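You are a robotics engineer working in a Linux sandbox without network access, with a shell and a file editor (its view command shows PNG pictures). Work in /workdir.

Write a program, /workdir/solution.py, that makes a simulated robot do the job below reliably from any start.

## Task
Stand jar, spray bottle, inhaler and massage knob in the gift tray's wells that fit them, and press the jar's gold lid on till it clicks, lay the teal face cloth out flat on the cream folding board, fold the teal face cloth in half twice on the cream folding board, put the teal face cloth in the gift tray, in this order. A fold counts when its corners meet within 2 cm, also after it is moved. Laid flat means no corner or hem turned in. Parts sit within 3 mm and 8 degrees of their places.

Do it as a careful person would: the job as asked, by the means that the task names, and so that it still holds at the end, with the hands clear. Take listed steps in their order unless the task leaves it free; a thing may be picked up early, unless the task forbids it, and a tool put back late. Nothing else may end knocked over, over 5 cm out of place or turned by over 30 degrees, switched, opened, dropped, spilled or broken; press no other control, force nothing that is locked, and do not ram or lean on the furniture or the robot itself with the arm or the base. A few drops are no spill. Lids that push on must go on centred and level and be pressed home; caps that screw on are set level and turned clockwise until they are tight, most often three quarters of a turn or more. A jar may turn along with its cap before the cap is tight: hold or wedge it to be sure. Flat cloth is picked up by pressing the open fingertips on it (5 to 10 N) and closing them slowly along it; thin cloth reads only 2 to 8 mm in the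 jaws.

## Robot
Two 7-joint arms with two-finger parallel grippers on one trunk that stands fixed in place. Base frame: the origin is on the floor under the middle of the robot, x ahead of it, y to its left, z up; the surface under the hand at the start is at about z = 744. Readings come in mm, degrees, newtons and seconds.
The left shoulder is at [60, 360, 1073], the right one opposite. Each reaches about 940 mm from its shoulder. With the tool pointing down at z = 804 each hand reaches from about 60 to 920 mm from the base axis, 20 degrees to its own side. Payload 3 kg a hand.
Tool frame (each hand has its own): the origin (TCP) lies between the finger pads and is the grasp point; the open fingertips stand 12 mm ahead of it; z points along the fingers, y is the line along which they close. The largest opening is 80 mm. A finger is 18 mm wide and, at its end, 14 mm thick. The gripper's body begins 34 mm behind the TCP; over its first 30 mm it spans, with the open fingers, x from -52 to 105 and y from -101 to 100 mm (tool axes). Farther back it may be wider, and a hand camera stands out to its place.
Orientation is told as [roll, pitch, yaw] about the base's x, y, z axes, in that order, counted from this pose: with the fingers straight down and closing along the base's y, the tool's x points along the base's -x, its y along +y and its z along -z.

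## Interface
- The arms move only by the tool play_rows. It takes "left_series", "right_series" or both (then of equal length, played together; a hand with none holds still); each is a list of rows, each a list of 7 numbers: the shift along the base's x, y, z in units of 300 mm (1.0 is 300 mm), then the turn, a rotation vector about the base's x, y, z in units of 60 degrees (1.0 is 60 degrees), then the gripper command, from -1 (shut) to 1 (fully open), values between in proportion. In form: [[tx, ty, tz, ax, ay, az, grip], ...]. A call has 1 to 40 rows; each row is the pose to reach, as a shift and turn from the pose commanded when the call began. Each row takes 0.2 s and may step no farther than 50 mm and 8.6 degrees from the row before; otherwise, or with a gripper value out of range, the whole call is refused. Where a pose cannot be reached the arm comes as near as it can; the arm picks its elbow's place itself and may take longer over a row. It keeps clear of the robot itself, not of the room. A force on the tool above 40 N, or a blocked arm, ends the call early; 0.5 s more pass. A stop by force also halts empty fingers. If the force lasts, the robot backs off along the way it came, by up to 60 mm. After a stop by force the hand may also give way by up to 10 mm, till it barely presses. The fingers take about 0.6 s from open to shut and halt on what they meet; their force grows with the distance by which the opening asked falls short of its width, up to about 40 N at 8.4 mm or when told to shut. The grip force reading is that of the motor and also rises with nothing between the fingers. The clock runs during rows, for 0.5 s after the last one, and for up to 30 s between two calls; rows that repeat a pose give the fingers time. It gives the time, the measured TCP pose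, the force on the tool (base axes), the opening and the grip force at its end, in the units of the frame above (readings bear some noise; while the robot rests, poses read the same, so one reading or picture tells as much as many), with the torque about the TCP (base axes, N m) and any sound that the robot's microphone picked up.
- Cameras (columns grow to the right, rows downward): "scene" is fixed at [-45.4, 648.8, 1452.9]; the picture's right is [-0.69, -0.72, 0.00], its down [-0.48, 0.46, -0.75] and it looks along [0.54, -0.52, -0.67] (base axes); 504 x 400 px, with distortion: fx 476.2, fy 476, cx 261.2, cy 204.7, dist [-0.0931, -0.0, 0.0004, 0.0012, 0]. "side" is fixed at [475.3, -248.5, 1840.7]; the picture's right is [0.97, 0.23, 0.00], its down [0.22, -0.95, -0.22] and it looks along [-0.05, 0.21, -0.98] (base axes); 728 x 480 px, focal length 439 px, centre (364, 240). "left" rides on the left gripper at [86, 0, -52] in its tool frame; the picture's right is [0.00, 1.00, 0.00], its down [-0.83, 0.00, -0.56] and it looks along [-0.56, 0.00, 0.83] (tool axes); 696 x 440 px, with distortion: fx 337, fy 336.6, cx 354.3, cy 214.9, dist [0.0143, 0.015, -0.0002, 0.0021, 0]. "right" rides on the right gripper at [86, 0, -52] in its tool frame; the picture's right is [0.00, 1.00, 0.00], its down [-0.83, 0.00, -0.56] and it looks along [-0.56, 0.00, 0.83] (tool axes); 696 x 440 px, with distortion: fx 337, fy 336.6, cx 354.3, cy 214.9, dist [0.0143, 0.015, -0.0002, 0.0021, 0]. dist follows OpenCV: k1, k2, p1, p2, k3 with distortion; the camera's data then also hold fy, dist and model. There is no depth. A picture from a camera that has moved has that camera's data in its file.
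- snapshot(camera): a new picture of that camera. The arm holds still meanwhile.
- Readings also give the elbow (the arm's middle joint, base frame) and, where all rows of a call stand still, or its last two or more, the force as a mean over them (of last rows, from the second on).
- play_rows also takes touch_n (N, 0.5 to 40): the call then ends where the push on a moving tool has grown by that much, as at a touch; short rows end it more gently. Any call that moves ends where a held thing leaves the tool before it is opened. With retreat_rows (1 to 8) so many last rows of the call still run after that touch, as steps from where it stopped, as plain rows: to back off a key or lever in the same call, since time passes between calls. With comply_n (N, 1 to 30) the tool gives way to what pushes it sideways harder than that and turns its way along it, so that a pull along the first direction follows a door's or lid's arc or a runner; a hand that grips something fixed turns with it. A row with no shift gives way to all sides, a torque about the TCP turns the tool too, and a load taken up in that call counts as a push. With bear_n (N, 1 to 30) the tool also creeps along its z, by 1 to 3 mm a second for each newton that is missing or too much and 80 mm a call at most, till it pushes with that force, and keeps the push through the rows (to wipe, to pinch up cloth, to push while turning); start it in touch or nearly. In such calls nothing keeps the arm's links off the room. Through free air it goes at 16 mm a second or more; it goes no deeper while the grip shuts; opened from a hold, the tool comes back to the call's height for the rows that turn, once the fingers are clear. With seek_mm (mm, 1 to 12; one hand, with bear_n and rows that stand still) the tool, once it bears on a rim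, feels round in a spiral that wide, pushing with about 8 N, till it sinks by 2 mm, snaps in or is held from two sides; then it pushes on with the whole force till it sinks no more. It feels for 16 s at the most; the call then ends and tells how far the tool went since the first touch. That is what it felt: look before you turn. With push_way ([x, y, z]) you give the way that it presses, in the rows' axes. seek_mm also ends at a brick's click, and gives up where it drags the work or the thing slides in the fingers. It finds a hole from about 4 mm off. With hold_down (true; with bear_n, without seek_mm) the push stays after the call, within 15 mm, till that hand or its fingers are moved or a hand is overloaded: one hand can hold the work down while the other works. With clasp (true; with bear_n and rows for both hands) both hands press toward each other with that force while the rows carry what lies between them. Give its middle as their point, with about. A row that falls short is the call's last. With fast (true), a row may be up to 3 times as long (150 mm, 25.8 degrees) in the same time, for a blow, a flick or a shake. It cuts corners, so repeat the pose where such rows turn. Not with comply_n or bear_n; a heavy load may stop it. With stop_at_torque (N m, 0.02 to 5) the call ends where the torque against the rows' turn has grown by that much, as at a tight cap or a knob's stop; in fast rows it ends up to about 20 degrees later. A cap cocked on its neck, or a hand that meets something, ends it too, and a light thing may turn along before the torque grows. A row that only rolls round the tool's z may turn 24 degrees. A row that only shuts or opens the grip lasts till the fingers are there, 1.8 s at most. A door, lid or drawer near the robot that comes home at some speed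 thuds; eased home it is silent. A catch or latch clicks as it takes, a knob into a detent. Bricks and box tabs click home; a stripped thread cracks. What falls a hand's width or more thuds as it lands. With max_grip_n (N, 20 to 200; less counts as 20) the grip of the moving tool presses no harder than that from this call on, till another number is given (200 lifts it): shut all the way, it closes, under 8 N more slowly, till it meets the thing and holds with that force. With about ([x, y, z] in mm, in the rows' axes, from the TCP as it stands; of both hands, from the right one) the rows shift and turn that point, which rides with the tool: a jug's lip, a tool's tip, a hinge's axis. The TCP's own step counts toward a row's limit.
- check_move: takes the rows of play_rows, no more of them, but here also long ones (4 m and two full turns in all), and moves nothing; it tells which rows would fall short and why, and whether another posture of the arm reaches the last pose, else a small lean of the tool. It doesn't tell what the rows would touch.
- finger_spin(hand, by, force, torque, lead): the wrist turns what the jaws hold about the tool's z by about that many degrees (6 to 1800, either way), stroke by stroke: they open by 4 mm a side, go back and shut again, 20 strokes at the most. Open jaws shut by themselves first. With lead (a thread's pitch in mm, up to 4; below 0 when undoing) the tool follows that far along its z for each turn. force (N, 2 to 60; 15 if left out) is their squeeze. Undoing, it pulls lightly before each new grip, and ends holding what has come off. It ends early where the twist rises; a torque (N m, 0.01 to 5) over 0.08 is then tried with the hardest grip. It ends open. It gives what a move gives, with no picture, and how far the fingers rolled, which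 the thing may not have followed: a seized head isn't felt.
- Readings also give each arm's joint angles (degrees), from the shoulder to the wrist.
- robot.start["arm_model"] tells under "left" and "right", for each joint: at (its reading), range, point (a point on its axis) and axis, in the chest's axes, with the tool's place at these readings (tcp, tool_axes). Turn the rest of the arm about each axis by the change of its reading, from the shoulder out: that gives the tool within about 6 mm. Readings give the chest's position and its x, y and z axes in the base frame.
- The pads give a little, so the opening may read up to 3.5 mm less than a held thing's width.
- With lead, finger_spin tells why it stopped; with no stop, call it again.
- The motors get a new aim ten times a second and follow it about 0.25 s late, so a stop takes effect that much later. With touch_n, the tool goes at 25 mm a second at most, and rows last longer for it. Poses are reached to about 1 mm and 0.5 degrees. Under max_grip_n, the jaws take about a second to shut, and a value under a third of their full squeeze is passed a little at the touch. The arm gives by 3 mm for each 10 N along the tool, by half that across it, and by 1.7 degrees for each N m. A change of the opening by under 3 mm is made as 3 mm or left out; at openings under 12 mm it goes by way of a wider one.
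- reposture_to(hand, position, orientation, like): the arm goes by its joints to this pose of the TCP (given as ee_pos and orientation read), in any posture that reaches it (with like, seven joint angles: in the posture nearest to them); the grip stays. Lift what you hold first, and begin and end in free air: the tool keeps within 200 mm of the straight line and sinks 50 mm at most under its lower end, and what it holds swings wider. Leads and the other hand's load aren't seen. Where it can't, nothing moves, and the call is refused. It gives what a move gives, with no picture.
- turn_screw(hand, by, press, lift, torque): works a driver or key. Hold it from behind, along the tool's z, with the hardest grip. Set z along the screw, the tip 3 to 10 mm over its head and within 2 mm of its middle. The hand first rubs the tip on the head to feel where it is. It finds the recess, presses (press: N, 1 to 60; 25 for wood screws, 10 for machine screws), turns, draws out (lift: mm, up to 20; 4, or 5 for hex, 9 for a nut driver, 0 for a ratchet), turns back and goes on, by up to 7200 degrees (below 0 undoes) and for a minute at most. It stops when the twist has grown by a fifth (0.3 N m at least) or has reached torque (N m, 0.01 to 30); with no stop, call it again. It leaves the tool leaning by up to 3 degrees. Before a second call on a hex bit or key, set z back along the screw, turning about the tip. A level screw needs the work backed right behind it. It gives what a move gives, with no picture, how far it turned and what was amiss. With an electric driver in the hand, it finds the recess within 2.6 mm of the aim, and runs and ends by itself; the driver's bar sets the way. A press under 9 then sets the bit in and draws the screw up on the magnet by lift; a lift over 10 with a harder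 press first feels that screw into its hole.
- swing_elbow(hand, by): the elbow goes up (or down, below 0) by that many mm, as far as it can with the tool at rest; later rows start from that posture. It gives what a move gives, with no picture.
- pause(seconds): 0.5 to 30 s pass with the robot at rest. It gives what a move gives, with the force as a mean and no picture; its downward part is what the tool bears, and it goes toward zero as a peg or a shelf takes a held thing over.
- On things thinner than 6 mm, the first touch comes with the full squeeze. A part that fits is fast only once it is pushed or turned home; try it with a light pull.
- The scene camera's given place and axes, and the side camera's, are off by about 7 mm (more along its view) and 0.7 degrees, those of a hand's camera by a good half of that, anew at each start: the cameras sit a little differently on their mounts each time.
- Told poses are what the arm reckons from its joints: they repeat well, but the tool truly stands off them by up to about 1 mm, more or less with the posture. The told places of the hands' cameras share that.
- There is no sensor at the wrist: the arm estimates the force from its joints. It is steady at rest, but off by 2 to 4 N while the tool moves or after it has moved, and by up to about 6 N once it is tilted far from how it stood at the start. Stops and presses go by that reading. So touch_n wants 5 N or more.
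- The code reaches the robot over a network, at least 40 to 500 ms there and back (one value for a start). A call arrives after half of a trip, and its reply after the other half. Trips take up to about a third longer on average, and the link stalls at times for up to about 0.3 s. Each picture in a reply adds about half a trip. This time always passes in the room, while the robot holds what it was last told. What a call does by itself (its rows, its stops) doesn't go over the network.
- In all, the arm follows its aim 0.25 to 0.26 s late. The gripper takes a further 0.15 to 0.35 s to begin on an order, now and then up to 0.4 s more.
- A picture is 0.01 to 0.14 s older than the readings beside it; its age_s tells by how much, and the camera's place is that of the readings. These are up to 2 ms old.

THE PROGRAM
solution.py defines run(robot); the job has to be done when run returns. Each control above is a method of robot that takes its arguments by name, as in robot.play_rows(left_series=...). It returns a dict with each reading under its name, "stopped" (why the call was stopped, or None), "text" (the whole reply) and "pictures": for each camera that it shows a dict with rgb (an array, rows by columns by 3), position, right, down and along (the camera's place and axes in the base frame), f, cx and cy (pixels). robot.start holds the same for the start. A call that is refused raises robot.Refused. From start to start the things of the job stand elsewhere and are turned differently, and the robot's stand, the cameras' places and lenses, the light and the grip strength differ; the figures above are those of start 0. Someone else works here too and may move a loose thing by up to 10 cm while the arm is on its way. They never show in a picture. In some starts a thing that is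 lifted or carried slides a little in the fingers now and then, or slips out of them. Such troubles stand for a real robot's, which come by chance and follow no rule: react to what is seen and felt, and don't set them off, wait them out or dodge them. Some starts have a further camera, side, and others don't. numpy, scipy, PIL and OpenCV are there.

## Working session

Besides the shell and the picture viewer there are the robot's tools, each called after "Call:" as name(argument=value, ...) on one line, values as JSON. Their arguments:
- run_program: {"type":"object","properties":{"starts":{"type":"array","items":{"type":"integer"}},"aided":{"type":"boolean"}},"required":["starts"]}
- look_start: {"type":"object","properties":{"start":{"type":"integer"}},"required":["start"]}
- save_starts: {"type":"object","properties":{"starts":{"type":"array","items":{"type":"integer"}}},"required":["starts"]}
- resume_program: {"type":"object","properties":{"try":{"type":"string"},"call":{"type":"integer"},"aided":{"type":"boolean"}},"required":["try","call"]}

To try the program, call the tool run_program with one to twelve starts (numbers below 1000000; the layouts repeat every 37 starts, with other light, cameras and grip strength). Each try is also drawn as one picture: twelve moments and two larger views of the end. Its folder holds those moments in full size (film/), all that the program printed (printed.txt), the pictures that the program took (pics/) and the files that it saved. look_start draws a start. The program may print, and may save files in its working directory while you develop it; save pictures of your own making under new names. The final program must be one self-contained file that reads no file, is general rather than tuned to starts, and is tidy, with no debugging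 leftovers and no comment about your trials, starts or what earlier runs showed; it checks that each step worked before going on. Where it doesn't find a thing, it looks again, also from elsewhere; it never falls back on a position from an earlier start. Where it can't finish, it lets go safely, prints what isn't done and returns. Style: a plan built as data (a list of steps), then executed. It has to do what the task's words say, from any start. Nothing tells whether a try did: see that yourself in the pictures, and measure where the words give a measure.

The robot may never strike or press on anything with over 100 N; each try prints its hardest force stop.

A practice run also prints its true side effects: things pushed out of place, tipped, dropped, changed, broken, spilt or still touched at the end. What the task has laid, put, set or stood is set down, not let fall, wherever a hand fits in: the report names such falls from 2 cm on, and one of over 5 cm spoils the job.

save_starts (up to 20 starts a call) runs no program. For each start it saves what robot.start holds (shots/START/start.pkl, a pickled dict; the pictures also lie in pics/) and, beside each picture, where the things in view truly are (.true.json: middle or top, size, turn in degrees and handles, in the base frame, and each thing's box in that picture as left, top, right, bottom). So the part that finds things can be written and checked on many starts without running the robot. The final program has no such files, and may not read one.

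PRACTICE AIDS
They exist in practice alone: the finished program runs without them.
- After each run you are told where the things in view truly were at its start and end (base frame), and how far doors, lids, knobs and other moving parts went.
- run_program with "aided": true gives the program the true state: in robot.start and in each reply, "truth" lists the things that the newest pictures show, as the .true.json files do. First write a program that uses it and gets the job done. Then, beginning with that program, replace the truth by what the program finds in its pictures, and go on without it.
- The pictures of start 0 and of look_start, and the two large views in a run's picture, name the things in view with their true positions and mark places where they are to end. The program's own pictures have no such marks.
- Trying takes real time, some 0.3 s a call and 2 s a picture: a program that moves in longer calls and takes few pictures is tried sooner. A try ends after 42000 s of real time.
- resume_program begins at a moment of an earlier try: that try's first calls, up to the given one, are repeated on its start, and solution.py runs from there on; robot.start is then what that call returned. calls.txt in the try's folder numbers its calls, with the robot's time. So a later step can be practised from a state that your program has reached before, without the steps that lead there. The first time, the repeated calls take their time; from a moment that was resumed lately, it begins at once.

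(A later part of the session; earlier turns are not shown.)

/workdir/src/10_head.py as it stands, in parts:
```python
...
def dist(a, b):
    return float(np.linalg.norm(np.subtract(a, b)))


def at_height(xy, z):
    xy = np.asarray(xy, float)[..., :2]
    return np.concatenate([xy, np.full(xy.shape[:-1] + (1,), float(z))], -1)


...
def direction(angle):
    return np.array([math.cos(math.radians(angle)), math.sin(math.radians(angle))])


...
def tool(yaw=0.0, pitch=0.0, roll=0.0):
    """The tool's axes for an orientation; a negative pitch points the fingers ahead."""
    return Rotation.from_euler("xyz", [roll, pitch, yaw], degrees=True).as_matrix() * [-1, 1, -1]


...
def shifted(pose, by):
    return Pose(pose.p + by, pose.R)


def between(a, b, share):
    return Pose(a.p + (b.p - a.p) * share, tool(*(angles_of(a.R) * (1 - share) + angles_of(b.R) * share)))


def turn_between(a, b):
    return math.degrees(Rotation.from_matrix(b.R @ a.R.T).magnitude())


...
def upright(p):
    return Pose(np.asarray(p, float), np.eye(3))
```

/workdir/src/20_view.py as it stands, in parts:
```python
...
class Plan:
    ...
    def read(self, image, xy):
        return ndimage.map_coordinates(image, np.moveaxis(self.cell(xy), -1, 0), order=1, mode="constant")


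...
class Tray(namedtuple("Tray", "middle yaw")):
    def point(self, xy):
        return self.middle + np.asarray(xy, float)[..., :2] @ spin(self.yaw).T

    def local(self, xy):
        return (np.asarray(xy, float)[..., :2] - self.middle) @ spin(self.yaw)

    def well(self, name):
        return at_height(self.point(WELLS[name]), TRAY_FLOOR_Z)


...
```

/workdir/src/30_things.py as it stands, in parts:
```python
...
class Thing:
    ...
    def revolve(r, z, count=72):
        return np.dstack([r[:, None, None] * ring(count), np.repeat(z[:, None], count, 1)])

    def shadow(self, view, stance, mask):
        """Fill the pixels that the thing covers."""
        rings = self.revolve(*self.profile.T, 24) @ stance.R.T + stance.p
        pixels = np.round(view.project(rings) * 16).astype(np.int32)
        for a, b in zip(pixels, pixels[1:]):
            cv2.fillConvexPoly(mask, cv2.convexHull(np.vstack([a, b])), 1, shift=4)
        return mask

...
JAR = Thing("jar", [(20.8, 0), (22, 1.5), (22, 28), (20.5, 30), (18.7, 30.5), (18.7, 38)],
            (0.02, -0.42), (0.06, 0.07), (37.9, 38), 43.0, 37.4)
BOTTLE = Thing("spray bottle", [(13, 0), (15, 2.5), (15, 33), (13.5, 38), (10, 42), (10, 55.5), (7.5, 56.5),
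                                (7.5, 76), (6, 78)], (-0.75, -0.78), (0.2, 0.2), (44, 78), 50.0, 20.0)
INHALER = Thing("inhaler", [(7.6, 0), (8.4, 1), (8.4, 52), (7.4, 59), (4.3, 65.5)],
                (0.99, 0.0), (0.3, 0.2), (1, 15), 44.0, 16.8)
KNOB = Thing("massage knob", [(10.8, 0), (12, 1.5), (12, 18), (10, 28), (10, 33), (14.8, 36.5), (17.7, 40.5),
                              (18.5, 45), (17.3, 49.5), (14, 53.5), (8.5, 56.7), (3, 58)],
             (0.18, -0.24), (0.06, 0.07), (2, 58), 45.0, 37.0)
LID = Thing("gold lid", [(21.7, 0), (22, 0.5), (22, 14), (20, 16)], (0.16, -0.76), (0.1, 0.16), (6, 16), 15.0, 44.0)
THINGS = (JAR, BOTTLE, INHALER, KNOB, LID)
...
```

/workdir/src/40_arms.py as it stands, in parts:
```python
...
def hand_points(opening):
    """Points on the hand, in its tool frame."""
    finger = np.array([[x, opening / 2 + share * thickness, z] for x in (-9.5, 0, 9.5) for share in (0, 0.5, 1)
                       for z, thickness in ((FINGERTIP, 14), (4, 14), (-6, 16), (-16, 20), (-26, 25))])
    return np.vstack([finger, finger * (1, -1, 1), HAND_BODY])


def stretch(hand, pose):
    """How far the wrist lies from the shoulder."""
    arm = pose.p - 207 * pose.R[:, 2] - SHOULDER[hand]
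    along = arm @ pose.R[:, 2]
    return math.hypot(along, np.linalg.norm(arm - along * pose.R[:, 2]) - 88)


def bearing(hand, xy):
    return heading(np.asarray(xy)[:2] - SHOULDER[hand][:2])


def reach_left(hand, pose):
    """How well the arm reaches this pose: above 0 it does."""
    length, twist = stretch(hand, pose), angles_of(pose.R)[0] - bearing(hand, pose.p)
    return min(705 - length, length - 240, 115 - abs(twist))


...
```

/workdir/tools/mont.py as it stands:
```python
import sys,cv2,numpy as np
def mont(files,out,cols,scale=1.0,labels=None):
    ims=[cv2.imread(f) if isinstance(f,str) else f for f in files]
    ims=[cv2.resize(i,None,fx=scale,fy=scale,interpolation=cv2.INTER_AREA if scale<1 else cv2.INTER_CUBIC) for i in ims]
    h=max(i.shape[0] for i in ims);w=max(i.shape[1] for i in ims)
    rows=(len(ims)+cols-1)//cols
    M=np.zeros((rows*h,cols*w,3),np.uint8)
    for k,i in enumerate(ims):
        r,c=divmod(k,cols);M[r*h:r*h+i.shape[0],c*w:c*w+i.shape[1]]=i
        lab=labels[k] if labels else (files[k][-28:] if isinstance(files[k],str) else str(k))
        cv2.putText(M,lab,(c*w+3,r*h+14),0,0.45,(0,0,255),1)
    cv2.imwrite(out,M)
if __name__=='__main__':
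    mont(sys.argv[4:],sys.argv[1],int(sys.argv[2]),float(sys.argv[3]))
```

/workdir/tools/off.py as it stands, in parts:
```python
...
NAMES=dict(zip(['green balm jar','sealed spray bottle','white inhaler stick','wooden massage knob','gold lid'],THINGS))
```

```bash
cd /workdir; cat > src/50_room.py <<'E'


# ---------------------------------------------------------------- what is where, and how to keep clear of it

Block = namedtuple("Block", "x y half_x half_y yaw rounding top soft", defaults=(False,))
Grasp = namedtuple("Grasp", "cost hand lean yaw")

LEANS = (0, 10, 20, 30)
GRIP_SLACK = 16.0       # the jaws open this much wider than what they are to take


def gaps(points, blocks):
    """For each point and block: the distance beside it, and the height above it."""
    x, y, half_x, half_y, yaw, rounding, top, _ = np.array(blocks, np.float32).T
    points = points.astype(np.float32)
    dx, dy = points[:, :1] - x, points[:, 1:2] - y
    c, s = np.cos(np.radians(yaw)), np.sin(np.radians(yaw))
    u, v = np.abs(dx * c + dy * s) - half_x, np.abs(dy * c - dx * s) - half_y
    return np.hypot(np.maximum(u, 0), np.maximum(v, 0)) + np.minimum(np.maximum(u, v), 0) - rounding, points[:, 2:] - top


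def grasp_pose(thing, base, lean, yaw):
    """The hand around a thing that stands at `base`; leaning, its fingertips reach no lower than upright."""
    a = math.radians(lean)
    height = thing.grip_height + FINGERTIP * (math.cos(a) - 1) + 9 * abs(math.sin(a))
    return Pose(base + height * UP, tool(yaw, -lean))


class Room:
    """The places of the board, the tray, the things and the cloth, as last seen."""

    def __init__(self, board):
        self.board = board
        self.low, self.high = board + TABLE_LOW, board + TABLE_HIGH
        self.wall = board[0] + WALL_X
        self.tray = None
        self.stances = {}
        self.cloth = []

    def floor_at(self, xy):
        """The height of the free surface there, or None off the table or within the tray."""
        xy = np.asarray(xy)[:2]
        if (xy < self.low - 12).any() or (xy > self.high + 12).any():
            return None
        if self.tray and (np.abs(self.tray.local(xy)) < TRAY_HALF).all():
            return None
        return BOARD_Z if (np.abs(xy - self.board) < BOARD_HALF).all() else TABLE_Z

    def blocks(self, without=()):
        found = [Block(*(self.low + self.high) / 2, *(self.high - self.low) / 2, 0, 0, TABLE_Z),
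                 Block(*self.board, BOARD_HALF, BOARD_HALF, 0, 0, BOARD_Z)]
        for low, high, top in KEEP_OUT:
            found.append(Block(*(self.board + np.add(low, high) / 2), *np.subtract(high, low) / 2, 0, 0, top))
        if self.tray:
            (x, y), wall = TRAY_HALF, TRAY_WALL / 2
            parts = [((0, 0), (x, y), TRAY_FLOOR_Z), ((0, (y + INSERT_FROM) / 2), (x, (y - INSERT_FROM) / 2), INSERT_Z)]
            for side in (-1, 1):
                parts += [((side * (x - wall), 0), (wall, y), RIM_Z), ((0, side * (y - wall)), (x, wall), RIM_Z)]
            found += [Block(*self.tray.point(middle), *half, self.tray.yaw, 0, top) for middle, half, top in parts]
        for thing, stance in self.stances.items():
            if thing not in without:
                found += thing.blocks(stance)
        return found + self.cloth

    def crowding(self, hand, pose, opening, blocks):
        """What speaks against this pose of the hand; infinite where it is out of reach or touches something."""
        points = pose.p + hand_points(opening) @ pose.R.T
        reach, wall = reach_left(hand, pose), self.wall - points[:, 0].max()
        if reach < 0 or wall < 5:
            return math.inf
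        beside, above = gaps(points[points[:, 2] < pose.p[2] + 130], blocks)
        clear = np.maximum(beside, above).min(0)
        soft = np.array([block.soft for block in blocks])
        if (clear[~soft] < 2.5).any():
            return math.inf
        return float((np.maximum(12 - clear[~soft], 0) ** 2).sum() + 4 * max(5 - clear[soft].min(initial=5), 0)
                     + max(15 - wall, 0) ** 2 + 0.2 * max(15 - reach, 0) ** 2)

    def grasps(self, hand, thing, base, without=()):
        """For each lean that works, the best way to hold the thing at `base`."""
        blocks = [b for b in self.blocks((thing, *without)) if gaps(base[None], [b])[0] < 170]
        best = {}
        for lean, yaw in itertools.product(LEANS, np.arange(-150, 151, 10)):
            cost = self.crowding(hand, grasp_pose(thing, base, lean, yaw), thing.grip_width + GRIP_SLACK, blocks)
            cost += 0.5 * lean + 0.05 * abs(yaw - bearing(hand, base))
            if cost < (best[lean].cost if lean in best else math.inf):
                best[lean] = Grasp(cost, hand, lean, yaw)
        return best

    def transfers(self, thing, start, goal, without=()):
        """The ways for one hand to bring the thing from `start` to `goal`: (cost, taking, putting), the best first."""
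        found = []
        for hand in HANDS:
            takes = self.grasps(hand, thing, start)
            puts = self.grasps(hand, thing, goal, without) if takes else {}
            found += [(takes[lean].cost + puts[lean].cost, takes[lean], puts[lean]) for lean in takes if lean in puts]
        return sorted(found)

    def free_spots(self, thing):
        """Places on the board with room for a hand, those that both hands reach best first."""
        spots = [at_height(self.board + offset, BOARD_Z) for offset in itertools.product((-130, -40, 50), (-120, 0, 120))]
        spots = [s for s in spots if all(dist(s[:2], stance.p[:2]) > 80 for t, stance in self.stances.items() if t is not thing)]
        return sorted(spots, key=lambda s: max(dist(s, SHOULDER[hand]) for hand in HANDS))

    def path(self, hand, start, goal, opening, load=None, without=(), margin=14.0):
        """Poses from `start` to `goal`: up, across as low as things allow, and down. `load` is points in the tool frame."""
        count = max(math.ceil(dist(start.p[:2], goal.p[:2]) / 15), math.ceil(turn_between(start, goal) / 5), 1)
        shape = hand_points(opening) if load is None else np.vstack([hand_points(opening), load])
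        blocks, poses = self.blocks(without), []
        for k in range(count + 1):
            pose = between(start, goal, k / count)
            if 0 < k < count:
                pose = shifted(pose, -max(stretch(hand, pose) - 703, 0) * at_height(direction(bearing(hand, pose.p)), 0))
                pose = shifted(pose, (-max((pose.p + shape @ pose.R.T)[:, 0].max() - self.wall + 10, 0), 0, 0))
            beside, above = gaps(pose.p + shape @ pose.R.T, blocks)
            poses.append(shifted(pose, max(margin - above[beside < margin + 4].min(initial=margin), 0) * UP))
        heights = ndimage.maximum_filter1d([pose.p[2] for pose in poses], 5)
        steps = np.arange(count + 1)
        heights = (heights - 12.0 * np.abs(steps[:, None] - steps)).max(1)
        poses = [Pose(at_height(pose.p, z), pose.R) for pose, z in zip(poses, heights)]
        path = [start]
        for pose in poses + [goal]:
            if dist(pose.p, path[-1].p) > 0.5 or turn_between(pose, path[-1]) > 0.2:
                path.append(pose)
        return path[1:] or [goal]

    def viewpoint(self, hand, target, height, yaw=0.0):
        """A pose from which the hand's camera, that high above it, sees the target well."""
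        options = []
        for pitch, slant, swing in itertools.product((22, 12, 2, -8, -18), (0, 10, 20, 30, 40), (0, 0.5, 1)):
            toward = yaw + swing * (bearing(hand, target) - yaw)
            R = tool(toward, pitch)
            camera = at_height(target[:2] - height * math.tan(math.radians(slant)) * direction(toward), target[2] + height)
            pose = Pose(camera - R @ CAMERA_SPOT, R)
            if reach_left(hand, pose) > 5 and (pose.p + hand_points(80) @ R.T)[:, 0].max() < self.wall - 20:
                options.append((slant + 2 * abs(slant - (CAMERA_TILT - pitch - 6)) + 0.2 * abs(toward - yaw), pose))
        return min(options, key=lambda option: option[0], default=(0, None))[1]
E
python3 - <<'E'
s=open('/workdir/src/30_things.py').read()
s=s.replace('''    def shadow(self''','''    def blocks(self, stance):
        """Columns that cover it."""
        radii = np.maximum.accumulate(self.profile[::-1, 0])[::-1]
        if stance.R[2, 2] > 0.95:
            return [Block(*stance.p[:2], 0, 0, 0, r, stance.p[2] + z) for r, z in zip(radii[:-1], self.profile[1:, 1])]
        centres = stance.p + np.linspace(0.1, 0.9, 5)[:, None] * self.height * stance.R[:, 2]
        return [Block(x, y, 0, 0, 0, self.radius, z + self.radius) for x, y, z in centres]

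    def hull(self, stance):
        return self.revolve(*self.profile.T, 8).reshape(-1, 3) @ stance.R.T + stance.p

    def shadow(self''')
open('/workdir/src/30_things.py','w').write(s)
E
cat > scratch/t14.py <<'E'
import sys; sys.path.insert(0,'/workdir/tools')
from off import *
def truth(n):
    T={}
    for f in glob.glob(f'shots/{n}/**/*.true.json',recursive=True):
        d=json.load(open(f)); d=d if isinstance(d,list) else d.get('things',d)
        for t in d: T[t['name']]=t
    return T
for n in range(37):
    T=truth(n)
    if not all(k in T for k in list(NAMES)+['brown gift tray','cream folding board']): print(n,'missing',[k for k in NAMES if k not in T]); continue
    B=np.array(T['cream folding board']['top'][:2]); r=Room(B); t=T['brown gift tray']; r.tray=Tray(np.array(t['centre'][:2]),t['yaw'])
    for k,th in NAMES.items(): r.stances[th]=upright([*T[k]['centre'][:2],740])
    out=[]; t0=time.time()
    for th in THINGS:
        goal=r.tray.well(th.name) if th is not LID else r.tray.well('jar')+30*UP; wo=(JAR,) if th is LID else ()
        takes=[g for h in HANDS for g in r.grasps(h,th,r.stances[th].p).values()]
        puts=[g for h in HANDS for g in r.grasps(h,th,goal,wo).values()]
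        f=lambda g:'NONE' if not g else '%s%d/%d:%.0f'%(min(g).hand[0],min(g).lean,min(g).yaw,min(g).cost)
        d=r.transfers(th,r.stances[th].p,goal,wo)
        out.append(f'{f(takes)}>{f(puts)}'+(f'={d[0][0]:.0f}' if d else ''))
        r.stances[th]=upright(goal)
    print(n,B,t['yaw'],' '.join(f'{o:29s}' for o in out),round(time.time()-t0,1))
E
python3 scratch/t14.py
```

```text
0 [522.  25.] 99.0 l0/10:0>r0/0:49=73            l0/10:0>r0/-50:3=10           l10/0:5>l10/-110:27=32        l0/-20:0>l0/-80:26=26         l0/-10:81>r0/90:34=171        1.0
1 [722.  25.] -91.0 l20/-20:15>r0/10:49           l0/0:0>r0/60:3                l0/-10:0>r10/60:28            NONE>r10/-60:47               l0/-70:84>r0/-80:34           0.8
2 [522.  25.] -85.0 l0/0:0>r0/10:49=65            l0/-10:0>r0/60:3=33           l0/10:0>r10/70:30             l0/-10:0>r10/-50:46=79        r0/90:83>r0/-80:34=116        1.0
3 [672.  75.] -75.0 l20/10:10>r0/20:49=83         l0/0:0>r0/-40:3               l0/10:0>r10/80:30             l0/0:0>r0/100:30              l0/0:81>r0/-70:33=141         0.8
4 [622. 175.] -89.0 l0/0:0>r0/10:50=62            l0/0:0>r0/60:2=21             l0/10:0>r10/60:27             l0/20:0>r10/-60:48            l0/10:81>r10/70:37=126        1.0
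5 [722.  25.] -101.0 l10/0:5>r0/0:49               l0/0:0>r0/50:2                l30/-10:15>r10/50:27          l30/0:15>r10/-70:47           l0/-80:84>r0/-90:34=124       1.0
6 [622.  25.] -91.0 l0/-10:0>r0/10:49=60          l10/10:5>r0/60:3=137          l0/10:0>r10/60:27             l0/-10:0>r10/-60:47           l0/-10:81>r0/-80:34=145       1.0
7 [622. 125.] 77.0 l0/10:0>r0/0:50=55            l0/0:0>l0/-70:1=1             l0/10:0>l10/-130:29=34        l0/20:0>l0/-100:28=28         l0/-50:83>r0/70:32=126        1.3
8 [622. 125.] -99.0 l0/10:0>r0/0:50=72            NONE>r0/50:2                  l0/0:0>r10/50:27              l0/10:0>r10/-70:48            l0/10:81>r10/60:37=136        1.0
9 [572.  75.] -88.0 l0/0:0>r0/10:49=62            l0/10:0>r0/60:2=20            r0/60:0>r10/60:27=33          l0/10:0>r10/-60:47            l0/0:81>l10/-80:33=120        1.2
10 [622.  25.] -89.0 l0/-20:1>r0/10:49=117         l0/10:0>r0/60:3               l0/10:0>r10/60:28             l0/10:0>r10/-60:47            l0/0:81>r0/-80:33             1.2
11 [722.  25.] 81.0 l0/-40:2>r0/0:49              l0/0:0>r0/50:2=38             l20/-10:10>r0/60:38=60        l0/-10:0>l10/-90:33=38        NONE>r0/70:33                 1.2
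12 [672. 175.] 98.0 l10/20:5>r0/10:49=62          l0/20:0>l0/-50:0=0            l0/20:0>l10/-110:28=33        l0/10:0>l0/-80:27=27          l0/70:84>r0/90:33=126         1.1
13 [522. 175.] -95.0 l10/-10:6>r0/10:50=63         l0/20:0>l0/-60:1=1            l0/10:0>r10/60:29=37          l0/30:0>l10/-60:44=50         l0/90:85>l0/-90:31=117        1.1
14 [572. 325.] -86.0 l0/0:5>l0/-10:50=55           l0/30:0>r0/60:1=2             l0/40:1>r10/60:28=37          l0/20:0>r0/90:38=50           l0/20:81>l0/-80:32=113        1.4
15 [572. 125.] 80.0 l0/20:0>r0/0:50=62            l30/10:15>l0/-70:1=35         l0/10:0>l10/-130:29=34        NONE>l0/-100:28               l0/10:81>r0/70:32=128         1.3
16 [522. 325.] -93.0 l0/30:0>l0/-10:50=50          l0/40:0>r30/40:28=46          l0/30:0>r20/40:272=286        l0/30:0>l10/-40:196=202       l0/20:81>l30/-40:257          1.1
17 [622. 275.] -98.0 l0/20:1>l10/-20:56=61         l0/20:0>r30/30:23=51          l0/20:0>r10/40:94             l0/30:0>r20/-50:170           l20/0:97>NONE                 1.0
18 [572. 175.] -87.0 l0/20:1>r0/10:50=51           l0/10:0>l0/-60:1=1            l0/10:0>r10/60:28=37          l0/20:0>l10/-60:45=50         l0/10:81>l0/-80:31=112        1.2
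19 [522. 125.] -87.0 l0/0:0>r0/10:50=51            l0/10:0>l0/-60:1=1            l0/30:0>r10/60:28=37          l20/0:10>l10/-60:44=76        l0/20:81>l0/-80:31=112        1.1
20 [622.  25.] -93.0 l0/10:0>r0/10:49=93           l0/-10:0>r0/60:3=23           l0/0:0>r10/60:28              l0/0:0>r10/-70:44             l0/-10:81>r0/-90:34           1.0
21 [522. 225.] -98.0 l0/20:0>l0/-20:50=50          l0/0:1>r30/30:23=42           l0/10:0>r20/50:70=105         l10/0:6>l20/-50:157=167       l0/30:81>r0/30:208=293        1.0
22 [672.  75.] -87.0 l30/-20:259>r0/10:49          l0/-10:0>r20/-40:23           l0/10:0>r20/50:229            l10/10:5>r10/-40:77           l0/0:81>r10/-40:60            0.9
23 [522. 125.] -86.0 l0/10:0>r0/20:49=50           l10/20:5>l20/-40:15=26        l0/0:0>NONE                   l0/20:0>r0/-30:146            l0/0:81>l10/-40:58=146        1.0
24 [622. 225.] -89.0 l0/10:0>r0/10:50=50           l0/30:0>r0/60:2=9             l0/30:0>r10/60:27=62          l0/10:0>r10/-60:48=81         l0/80:85>l0/-80:31=116        1.2
25 [522.  25.] 89.0 l0/10:0>r0/0:49=73            l0/0:0>r0/60:3=10             l0/-10:0>l10/-120:28=33       l0/-10:0>l0/-90:27=27         l0/-40:82>r0/90:34=162        1.3
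26 [672. 275.] -89.0 l0/20:0>l0/-10:53=53          l0/10:0>l10/-50:6=11          l10/20:5>r10/60:27=159        l0/20:0>r10/-60:48            l0/10:81>l10/-80:34=116       1.1
27 [572. 325.] -83.0 l0/30:0>r0/20:50=50           l0/20:0>l0/-50:1=1            l0/20:0>l0/-50:42=42          l0/30:0>l10/-50:47=52         l0/20:81>l0/-70:32=113        1.2
28 [622.  25.] -85.0 l0/-10:0>r0/10:49=85          NONE>r0/60:3                  NONE>r10/70:30                l0/-10:0>r10/50:46            l0/-10:81>r0/-80:34=195       1.0
29 [572.  75.] 84.0 l20/10:71>r0/0:49=134         l0/10:0>r0/50:2=11            l30/0:16>l10/-130:31=72       l0/0:0>l0/-90:27=27           l0/0:81>r0/80:33=170          1.0
30 [622.  25.] -96.0 l0/-10:0>r0/10:49             l0/0:0>r0/50:2                l0/10:0>r10/50:29             r0/50:0>r10/-60:47=52         l0/10:81>r0/-90:34            0.9
31 [622.  25.] -88.0 l0/20:1>r0/10:49              l30/20:16>r10/-50:8           l0/10:0>r20/60:49             l0/0:0>r0/-40:52              l0/-40:82>r0/50:53=160        1.0
32 [622.  25.] 87.0 l0/-20:1>r0/0:49              l0/10:0>r0/60:3=32            l0/-30:1>r0/60:39=52          l0/-10:0>l0/-90:29=29         l0/0:81>r0/80:33              1.0
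33 [622. 225.] -91.0 l20/-10:11>r0/10:50=73        l0/10:0>l20/-50:13=23         l0/10:0>r10/50:77             l0/20:0>r20/-50:100           l0/20:81>l20/-50:70=164       0.8
34 [622.  25.] -80.0 l30/-20:16>r0/10:49           r0/50:0>r20/-30:43=53         l0/0:0>NONE                   l0/-10:0>r20/-30:265          l20/10:94>r20/-40:66          0.8
35 [572.  75.] -91.0 l0/10:0>r0/10:49=97           l0/10:0>r30/40:24             l0/-10:0>r20/50:157=167       l0/10:0>r10/-40:104           l0/0:81>l30/-50:109=269       1.1
36 [522.  25.] -100.0 l0/-40:2>r0/0:50=72           l0/0:0>r0/50:2=33             l0/0:0>r10/50:27=98           l0/10:0>r10/-70:47            l0/-10:81>r0/-90:34=118       1.3
```

```bash
cd /workdir; cat >> tools/off.py <<'E'
def truth(n):
    T={}
    for f in glob.glob(f'/workdir/shots/{n}/**/*.true.json',recursive=True):
        d=json.load(open(f)); d=d if isinstance(d,list) else d.get('things',d)
        for t in d: T[t['name']]=t
    return T
def room_of(n):
    T=truth(n); B=np.array(T['cream folding board']['top'][:2]); r=Room(B); t=T['brown gift tray']; r.tray=Tray(np.array(t['centre'][:2]),t['yaw'])
    for k,th in NAMES.items(): r.stances[th]=upright([*T[k]['centre'][:2],740])
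    return r
E
cat > scratch/t15.py <<'E'
import sys; sys.path.insert(0,'/workdir/tools')
from off import *
for n in range(37):
    r=room_of(n)
    print(n,r.board,'wall gaps items',{t.name[-4:]:int(r.wall-s.p[0]) for t,s in r.stances.items() if r.wall-s.p[0]<70},'wells',[int(r.wall-r.tray.well(w)[0]) for w in WELLS],'dist',[[int(dist(r.tray.well(w)[:2],SHOULDER[h][:2])) for w in WELLS] for h in HANDS] if r.wall-r.tray.well('jar')[0]<120 else '')
E
python3 scratch/t15.py
```

```text
0 [522.  25.] wall gaps items {'aler': 63} wells [314, 322, 329, 336] dist 
1 [722.  25.] wall gaps items {'jar': 59, 'knob': 27} wells [161, 162, 163, 164] dist 
2 [522.  25.] wall gaps items {} wells [149, 144, 140, 136] dist 
3 [672.  75.] wall gaps items {'jar': 53} wells [179, 165, 153, 142] dist 
4 [622. 175.] wall gaps items {} wells [115, 114, 113, 112] dist [[798, 828, 856, 884], [736, 717, 704, 694]]
5 [722.  25.] wall gaps items {'aler': 55, 'knob': 43} wells [162, 172, 180, 189] dist 
6 [622.  25.] wall gaps items {'ttle': 62} wells [188, 189, 190, 191] dist 
7 [622. 125.] wall gaps items {} wells [311, 299, 289, 279] dist 
8 [622. 125.] wall gaps items {'ttle': 21} wells [149, 157, 164, 171] dist 
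9 [572.  75.] wall gaps items {} wells [167, 165, 163, 162] dist 
10 [622.  25.] wall gaps items {} wells [185, 184, 183, 182] dist 
11 [722.  25.] wall gaps items {' lid': 42} wells [363, 355, 348, 341] dist 
12 [672. 175.] wall gaps items {} wells [313, 320, 327, 333] dist 
13 [522. 175.] wall gaps items {'jar': 63} wells [174, 178, 182, 186] dist 
14 [572. 325.] wall gaps items {'jar': 65} wells [146, 143, 140, 137] dist 
15 [572. 125.] wall gaps items {'ttle': 41, 'knob': 28} wells [286, 277, 269, 262] dist 
16 [522. 325.] wall gaps items {} wells [75, 78, 80, 82] dist [[679, 701, 722, 744], [750, 719, 694, 672]]
17 [622. 275.] wall gaps items {' lid': 48} wells [74, 81, 87, 93] dist [[802, 820, 838, 858], [800, 771, 749, 729]]
18 [572. 175.] wall gaps items {} wells [196, 193, 191, 189] dist 
19 [522. 125.] wall gaps items {'knob': 52} wells [183, 180, 178, 176] dist 
20 [622.  25.] wall gaps items {} wells [184, 187, 189, 191] dist 
21 [522. 225.] wall gaps items {'ttle': 67, 'knob': 58} wells [77, 84, 90, 96] dist [[738, 762, 785, 810], [686, 657, 635, 616]]
22 [672.  75.] wall gaps items {'jar': 41, 'knob': 62} wells [93, 90, 88, 86] dist [[911, 945, 974, 1005], [771, 762, 758, 755]]
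23 [522. 125.] wall gaps items {'ttle': 64} wells [89, 86, 83, 80] dist [[765, 801, 834, 866], [648, 633, 624, 618]]
24 [622. 225.] wall gaps items {} wells [140, 139, 138, 137] dist 
25 [522.  25.] wall gaps items {} wells [325, 324, 323, 322] dist 
26 [672. 275.] wall gaps items {} wells [137, 136, 135, 134] dist 
27 [572. 325.] wall gaps items {} wells [117, 110, 105, 99] dist [[687, 716, 743, 771], [757, 734, 716, 702]]
28 [622.  25.] wall gaps items {'ttle': 21, 'aler': 26} wells [169, 164, 160, 156] dist 
29 [572.  75.] wall gaps items {'jar': 44, 'aler': 39} wells [271, 266, 261, 257] dist 
30 [622.  25.] wall gaps items {} wells [140, 145, 150, 154] dist 
31 [622.  25.] wall gaps items {'ttle': 51} wells [105, 103, 101, 100] dist [[900, 937, 969, 1001], [697, 691, 689, 689]]
32 [622.  25.] wall gaps items {} wells [296, 293, 291, 289] dist 
33 [622. 225.] wall gaps items {'jar': 53} wells [94, 95, 96, 97] dist [[805, 832, 857, 883], [763, 741, 726, 714]]
34 [622.  25.] wall gaps items {'jar': 52, ' lid': 55} wells [86, 77, 69, 61] dist [[900, 940, 976, 1011], [721, 720, 723, 728]]
35 [572.  75.] wall gaps items {} wells [86, 87, 88, 89] dist [[844, 878, 908, 939], [679, 665, 657, 652]]
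36 [522.  25.] wall gaps items {} wells [166, 175, 183, 190] dist 
```

```bash
cd /workdir; sed -i 's/^LEANS = .*/LEANS = (0, 10, 18, 25, 32, 40)/' src/50_room.py
sed -i 's/(44, 78), 50.0, 20.0)/(44, 78), 52.0, 20.0)/; s/(1, 15), 44.0, 16.8)/(1, 15), 51.0, 16.8)/; s/(2, 58), 45.0, 37.0)/(2, 58), 49.0, 37.0)/; s/(6, 16), 15.0, 44.0)/(6, 16), 19.0, 44.0)/' src/30_things.py
sed -i 's/return min(705 - length/return min(710 - length/' src/40_arms.py
sed -i 's/0.2 \* max(15 - reach, 0) \*\* 2/0.2 * max(20 - reach, 0) ** 2/' src/50_room.py
python3 scratch/t14.py | cut -c1-175 | grep -E "NONE|[0-9]{3}>|:[0-9]{3}"
```

```text
8 [622. 125.] -99.0 l0/10:0>r0/0:50=70            l40/0:538>r0/50:2=594         l0/0:0>r0/60:3                l0/10:0>r0/-60:5              l0/10:25>r0/40:3=48           2.2
16 [522. 325.] -93.0 l0/30:0>l0/-10:50=50          l0/40:0>r32/40:18=37          l0/30:0>r25/40:139=156        l0/30:0>l10/-40:146=151       l0/20:25>l32/-40:147=224      1.6
17 [622. 275.] -98.0 l0/20:1>l10/-20:56=61         l0/20:0>r32/40:17=48          l0/20:0>r10/40:59             l0/30:0>r25/-50:101=154       l25/10:40>l32/-40:374=428     1.3
21 [522. 225.] -98.0 l0/20:0>l0/-20:50=50          l0/0:1>r32/40:17=33           l0/10:0>r25/50:48=68          l10/0:6>l18/-50:87=96         l0/30:25>r0/30:152=180        1.1
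22 [672.  75.] -87.0 NONE>r0/10:49                 l0/-10:0>r25/-40:16           l0/10:0>r25/50:119            l10/10:5>r10/-40:38           l0/0:25>r25/-50:20            1.0
23 [522. 125.] -86.0 l0/10:0>r0/20:49=50           l10/20:5>l25/-40:13=24        l0/0:0>r10/-40:184=318        l0/20:0>r18/-40:86=167        l0/0:25>l10/-40:13=44         1.4
28 [622.  25.] -85.0 l0/-10:0>r0/10:49=87          l40/0:110>r0/60:3=290         l40/0:67>r0/-60:3             l0/-10:0>r0/-40:4=93          l0/-10:25>r0/60:4=56          1.2
34 [622.  25.] -80.0 l25/-20:14>r0/10:49           r0/50:0>r10/-30:25=30         l0/0:0>r10/-30:256            l0/-10:0>r25/-30:167          l18/10:36>r18/-40:14          1.1
```

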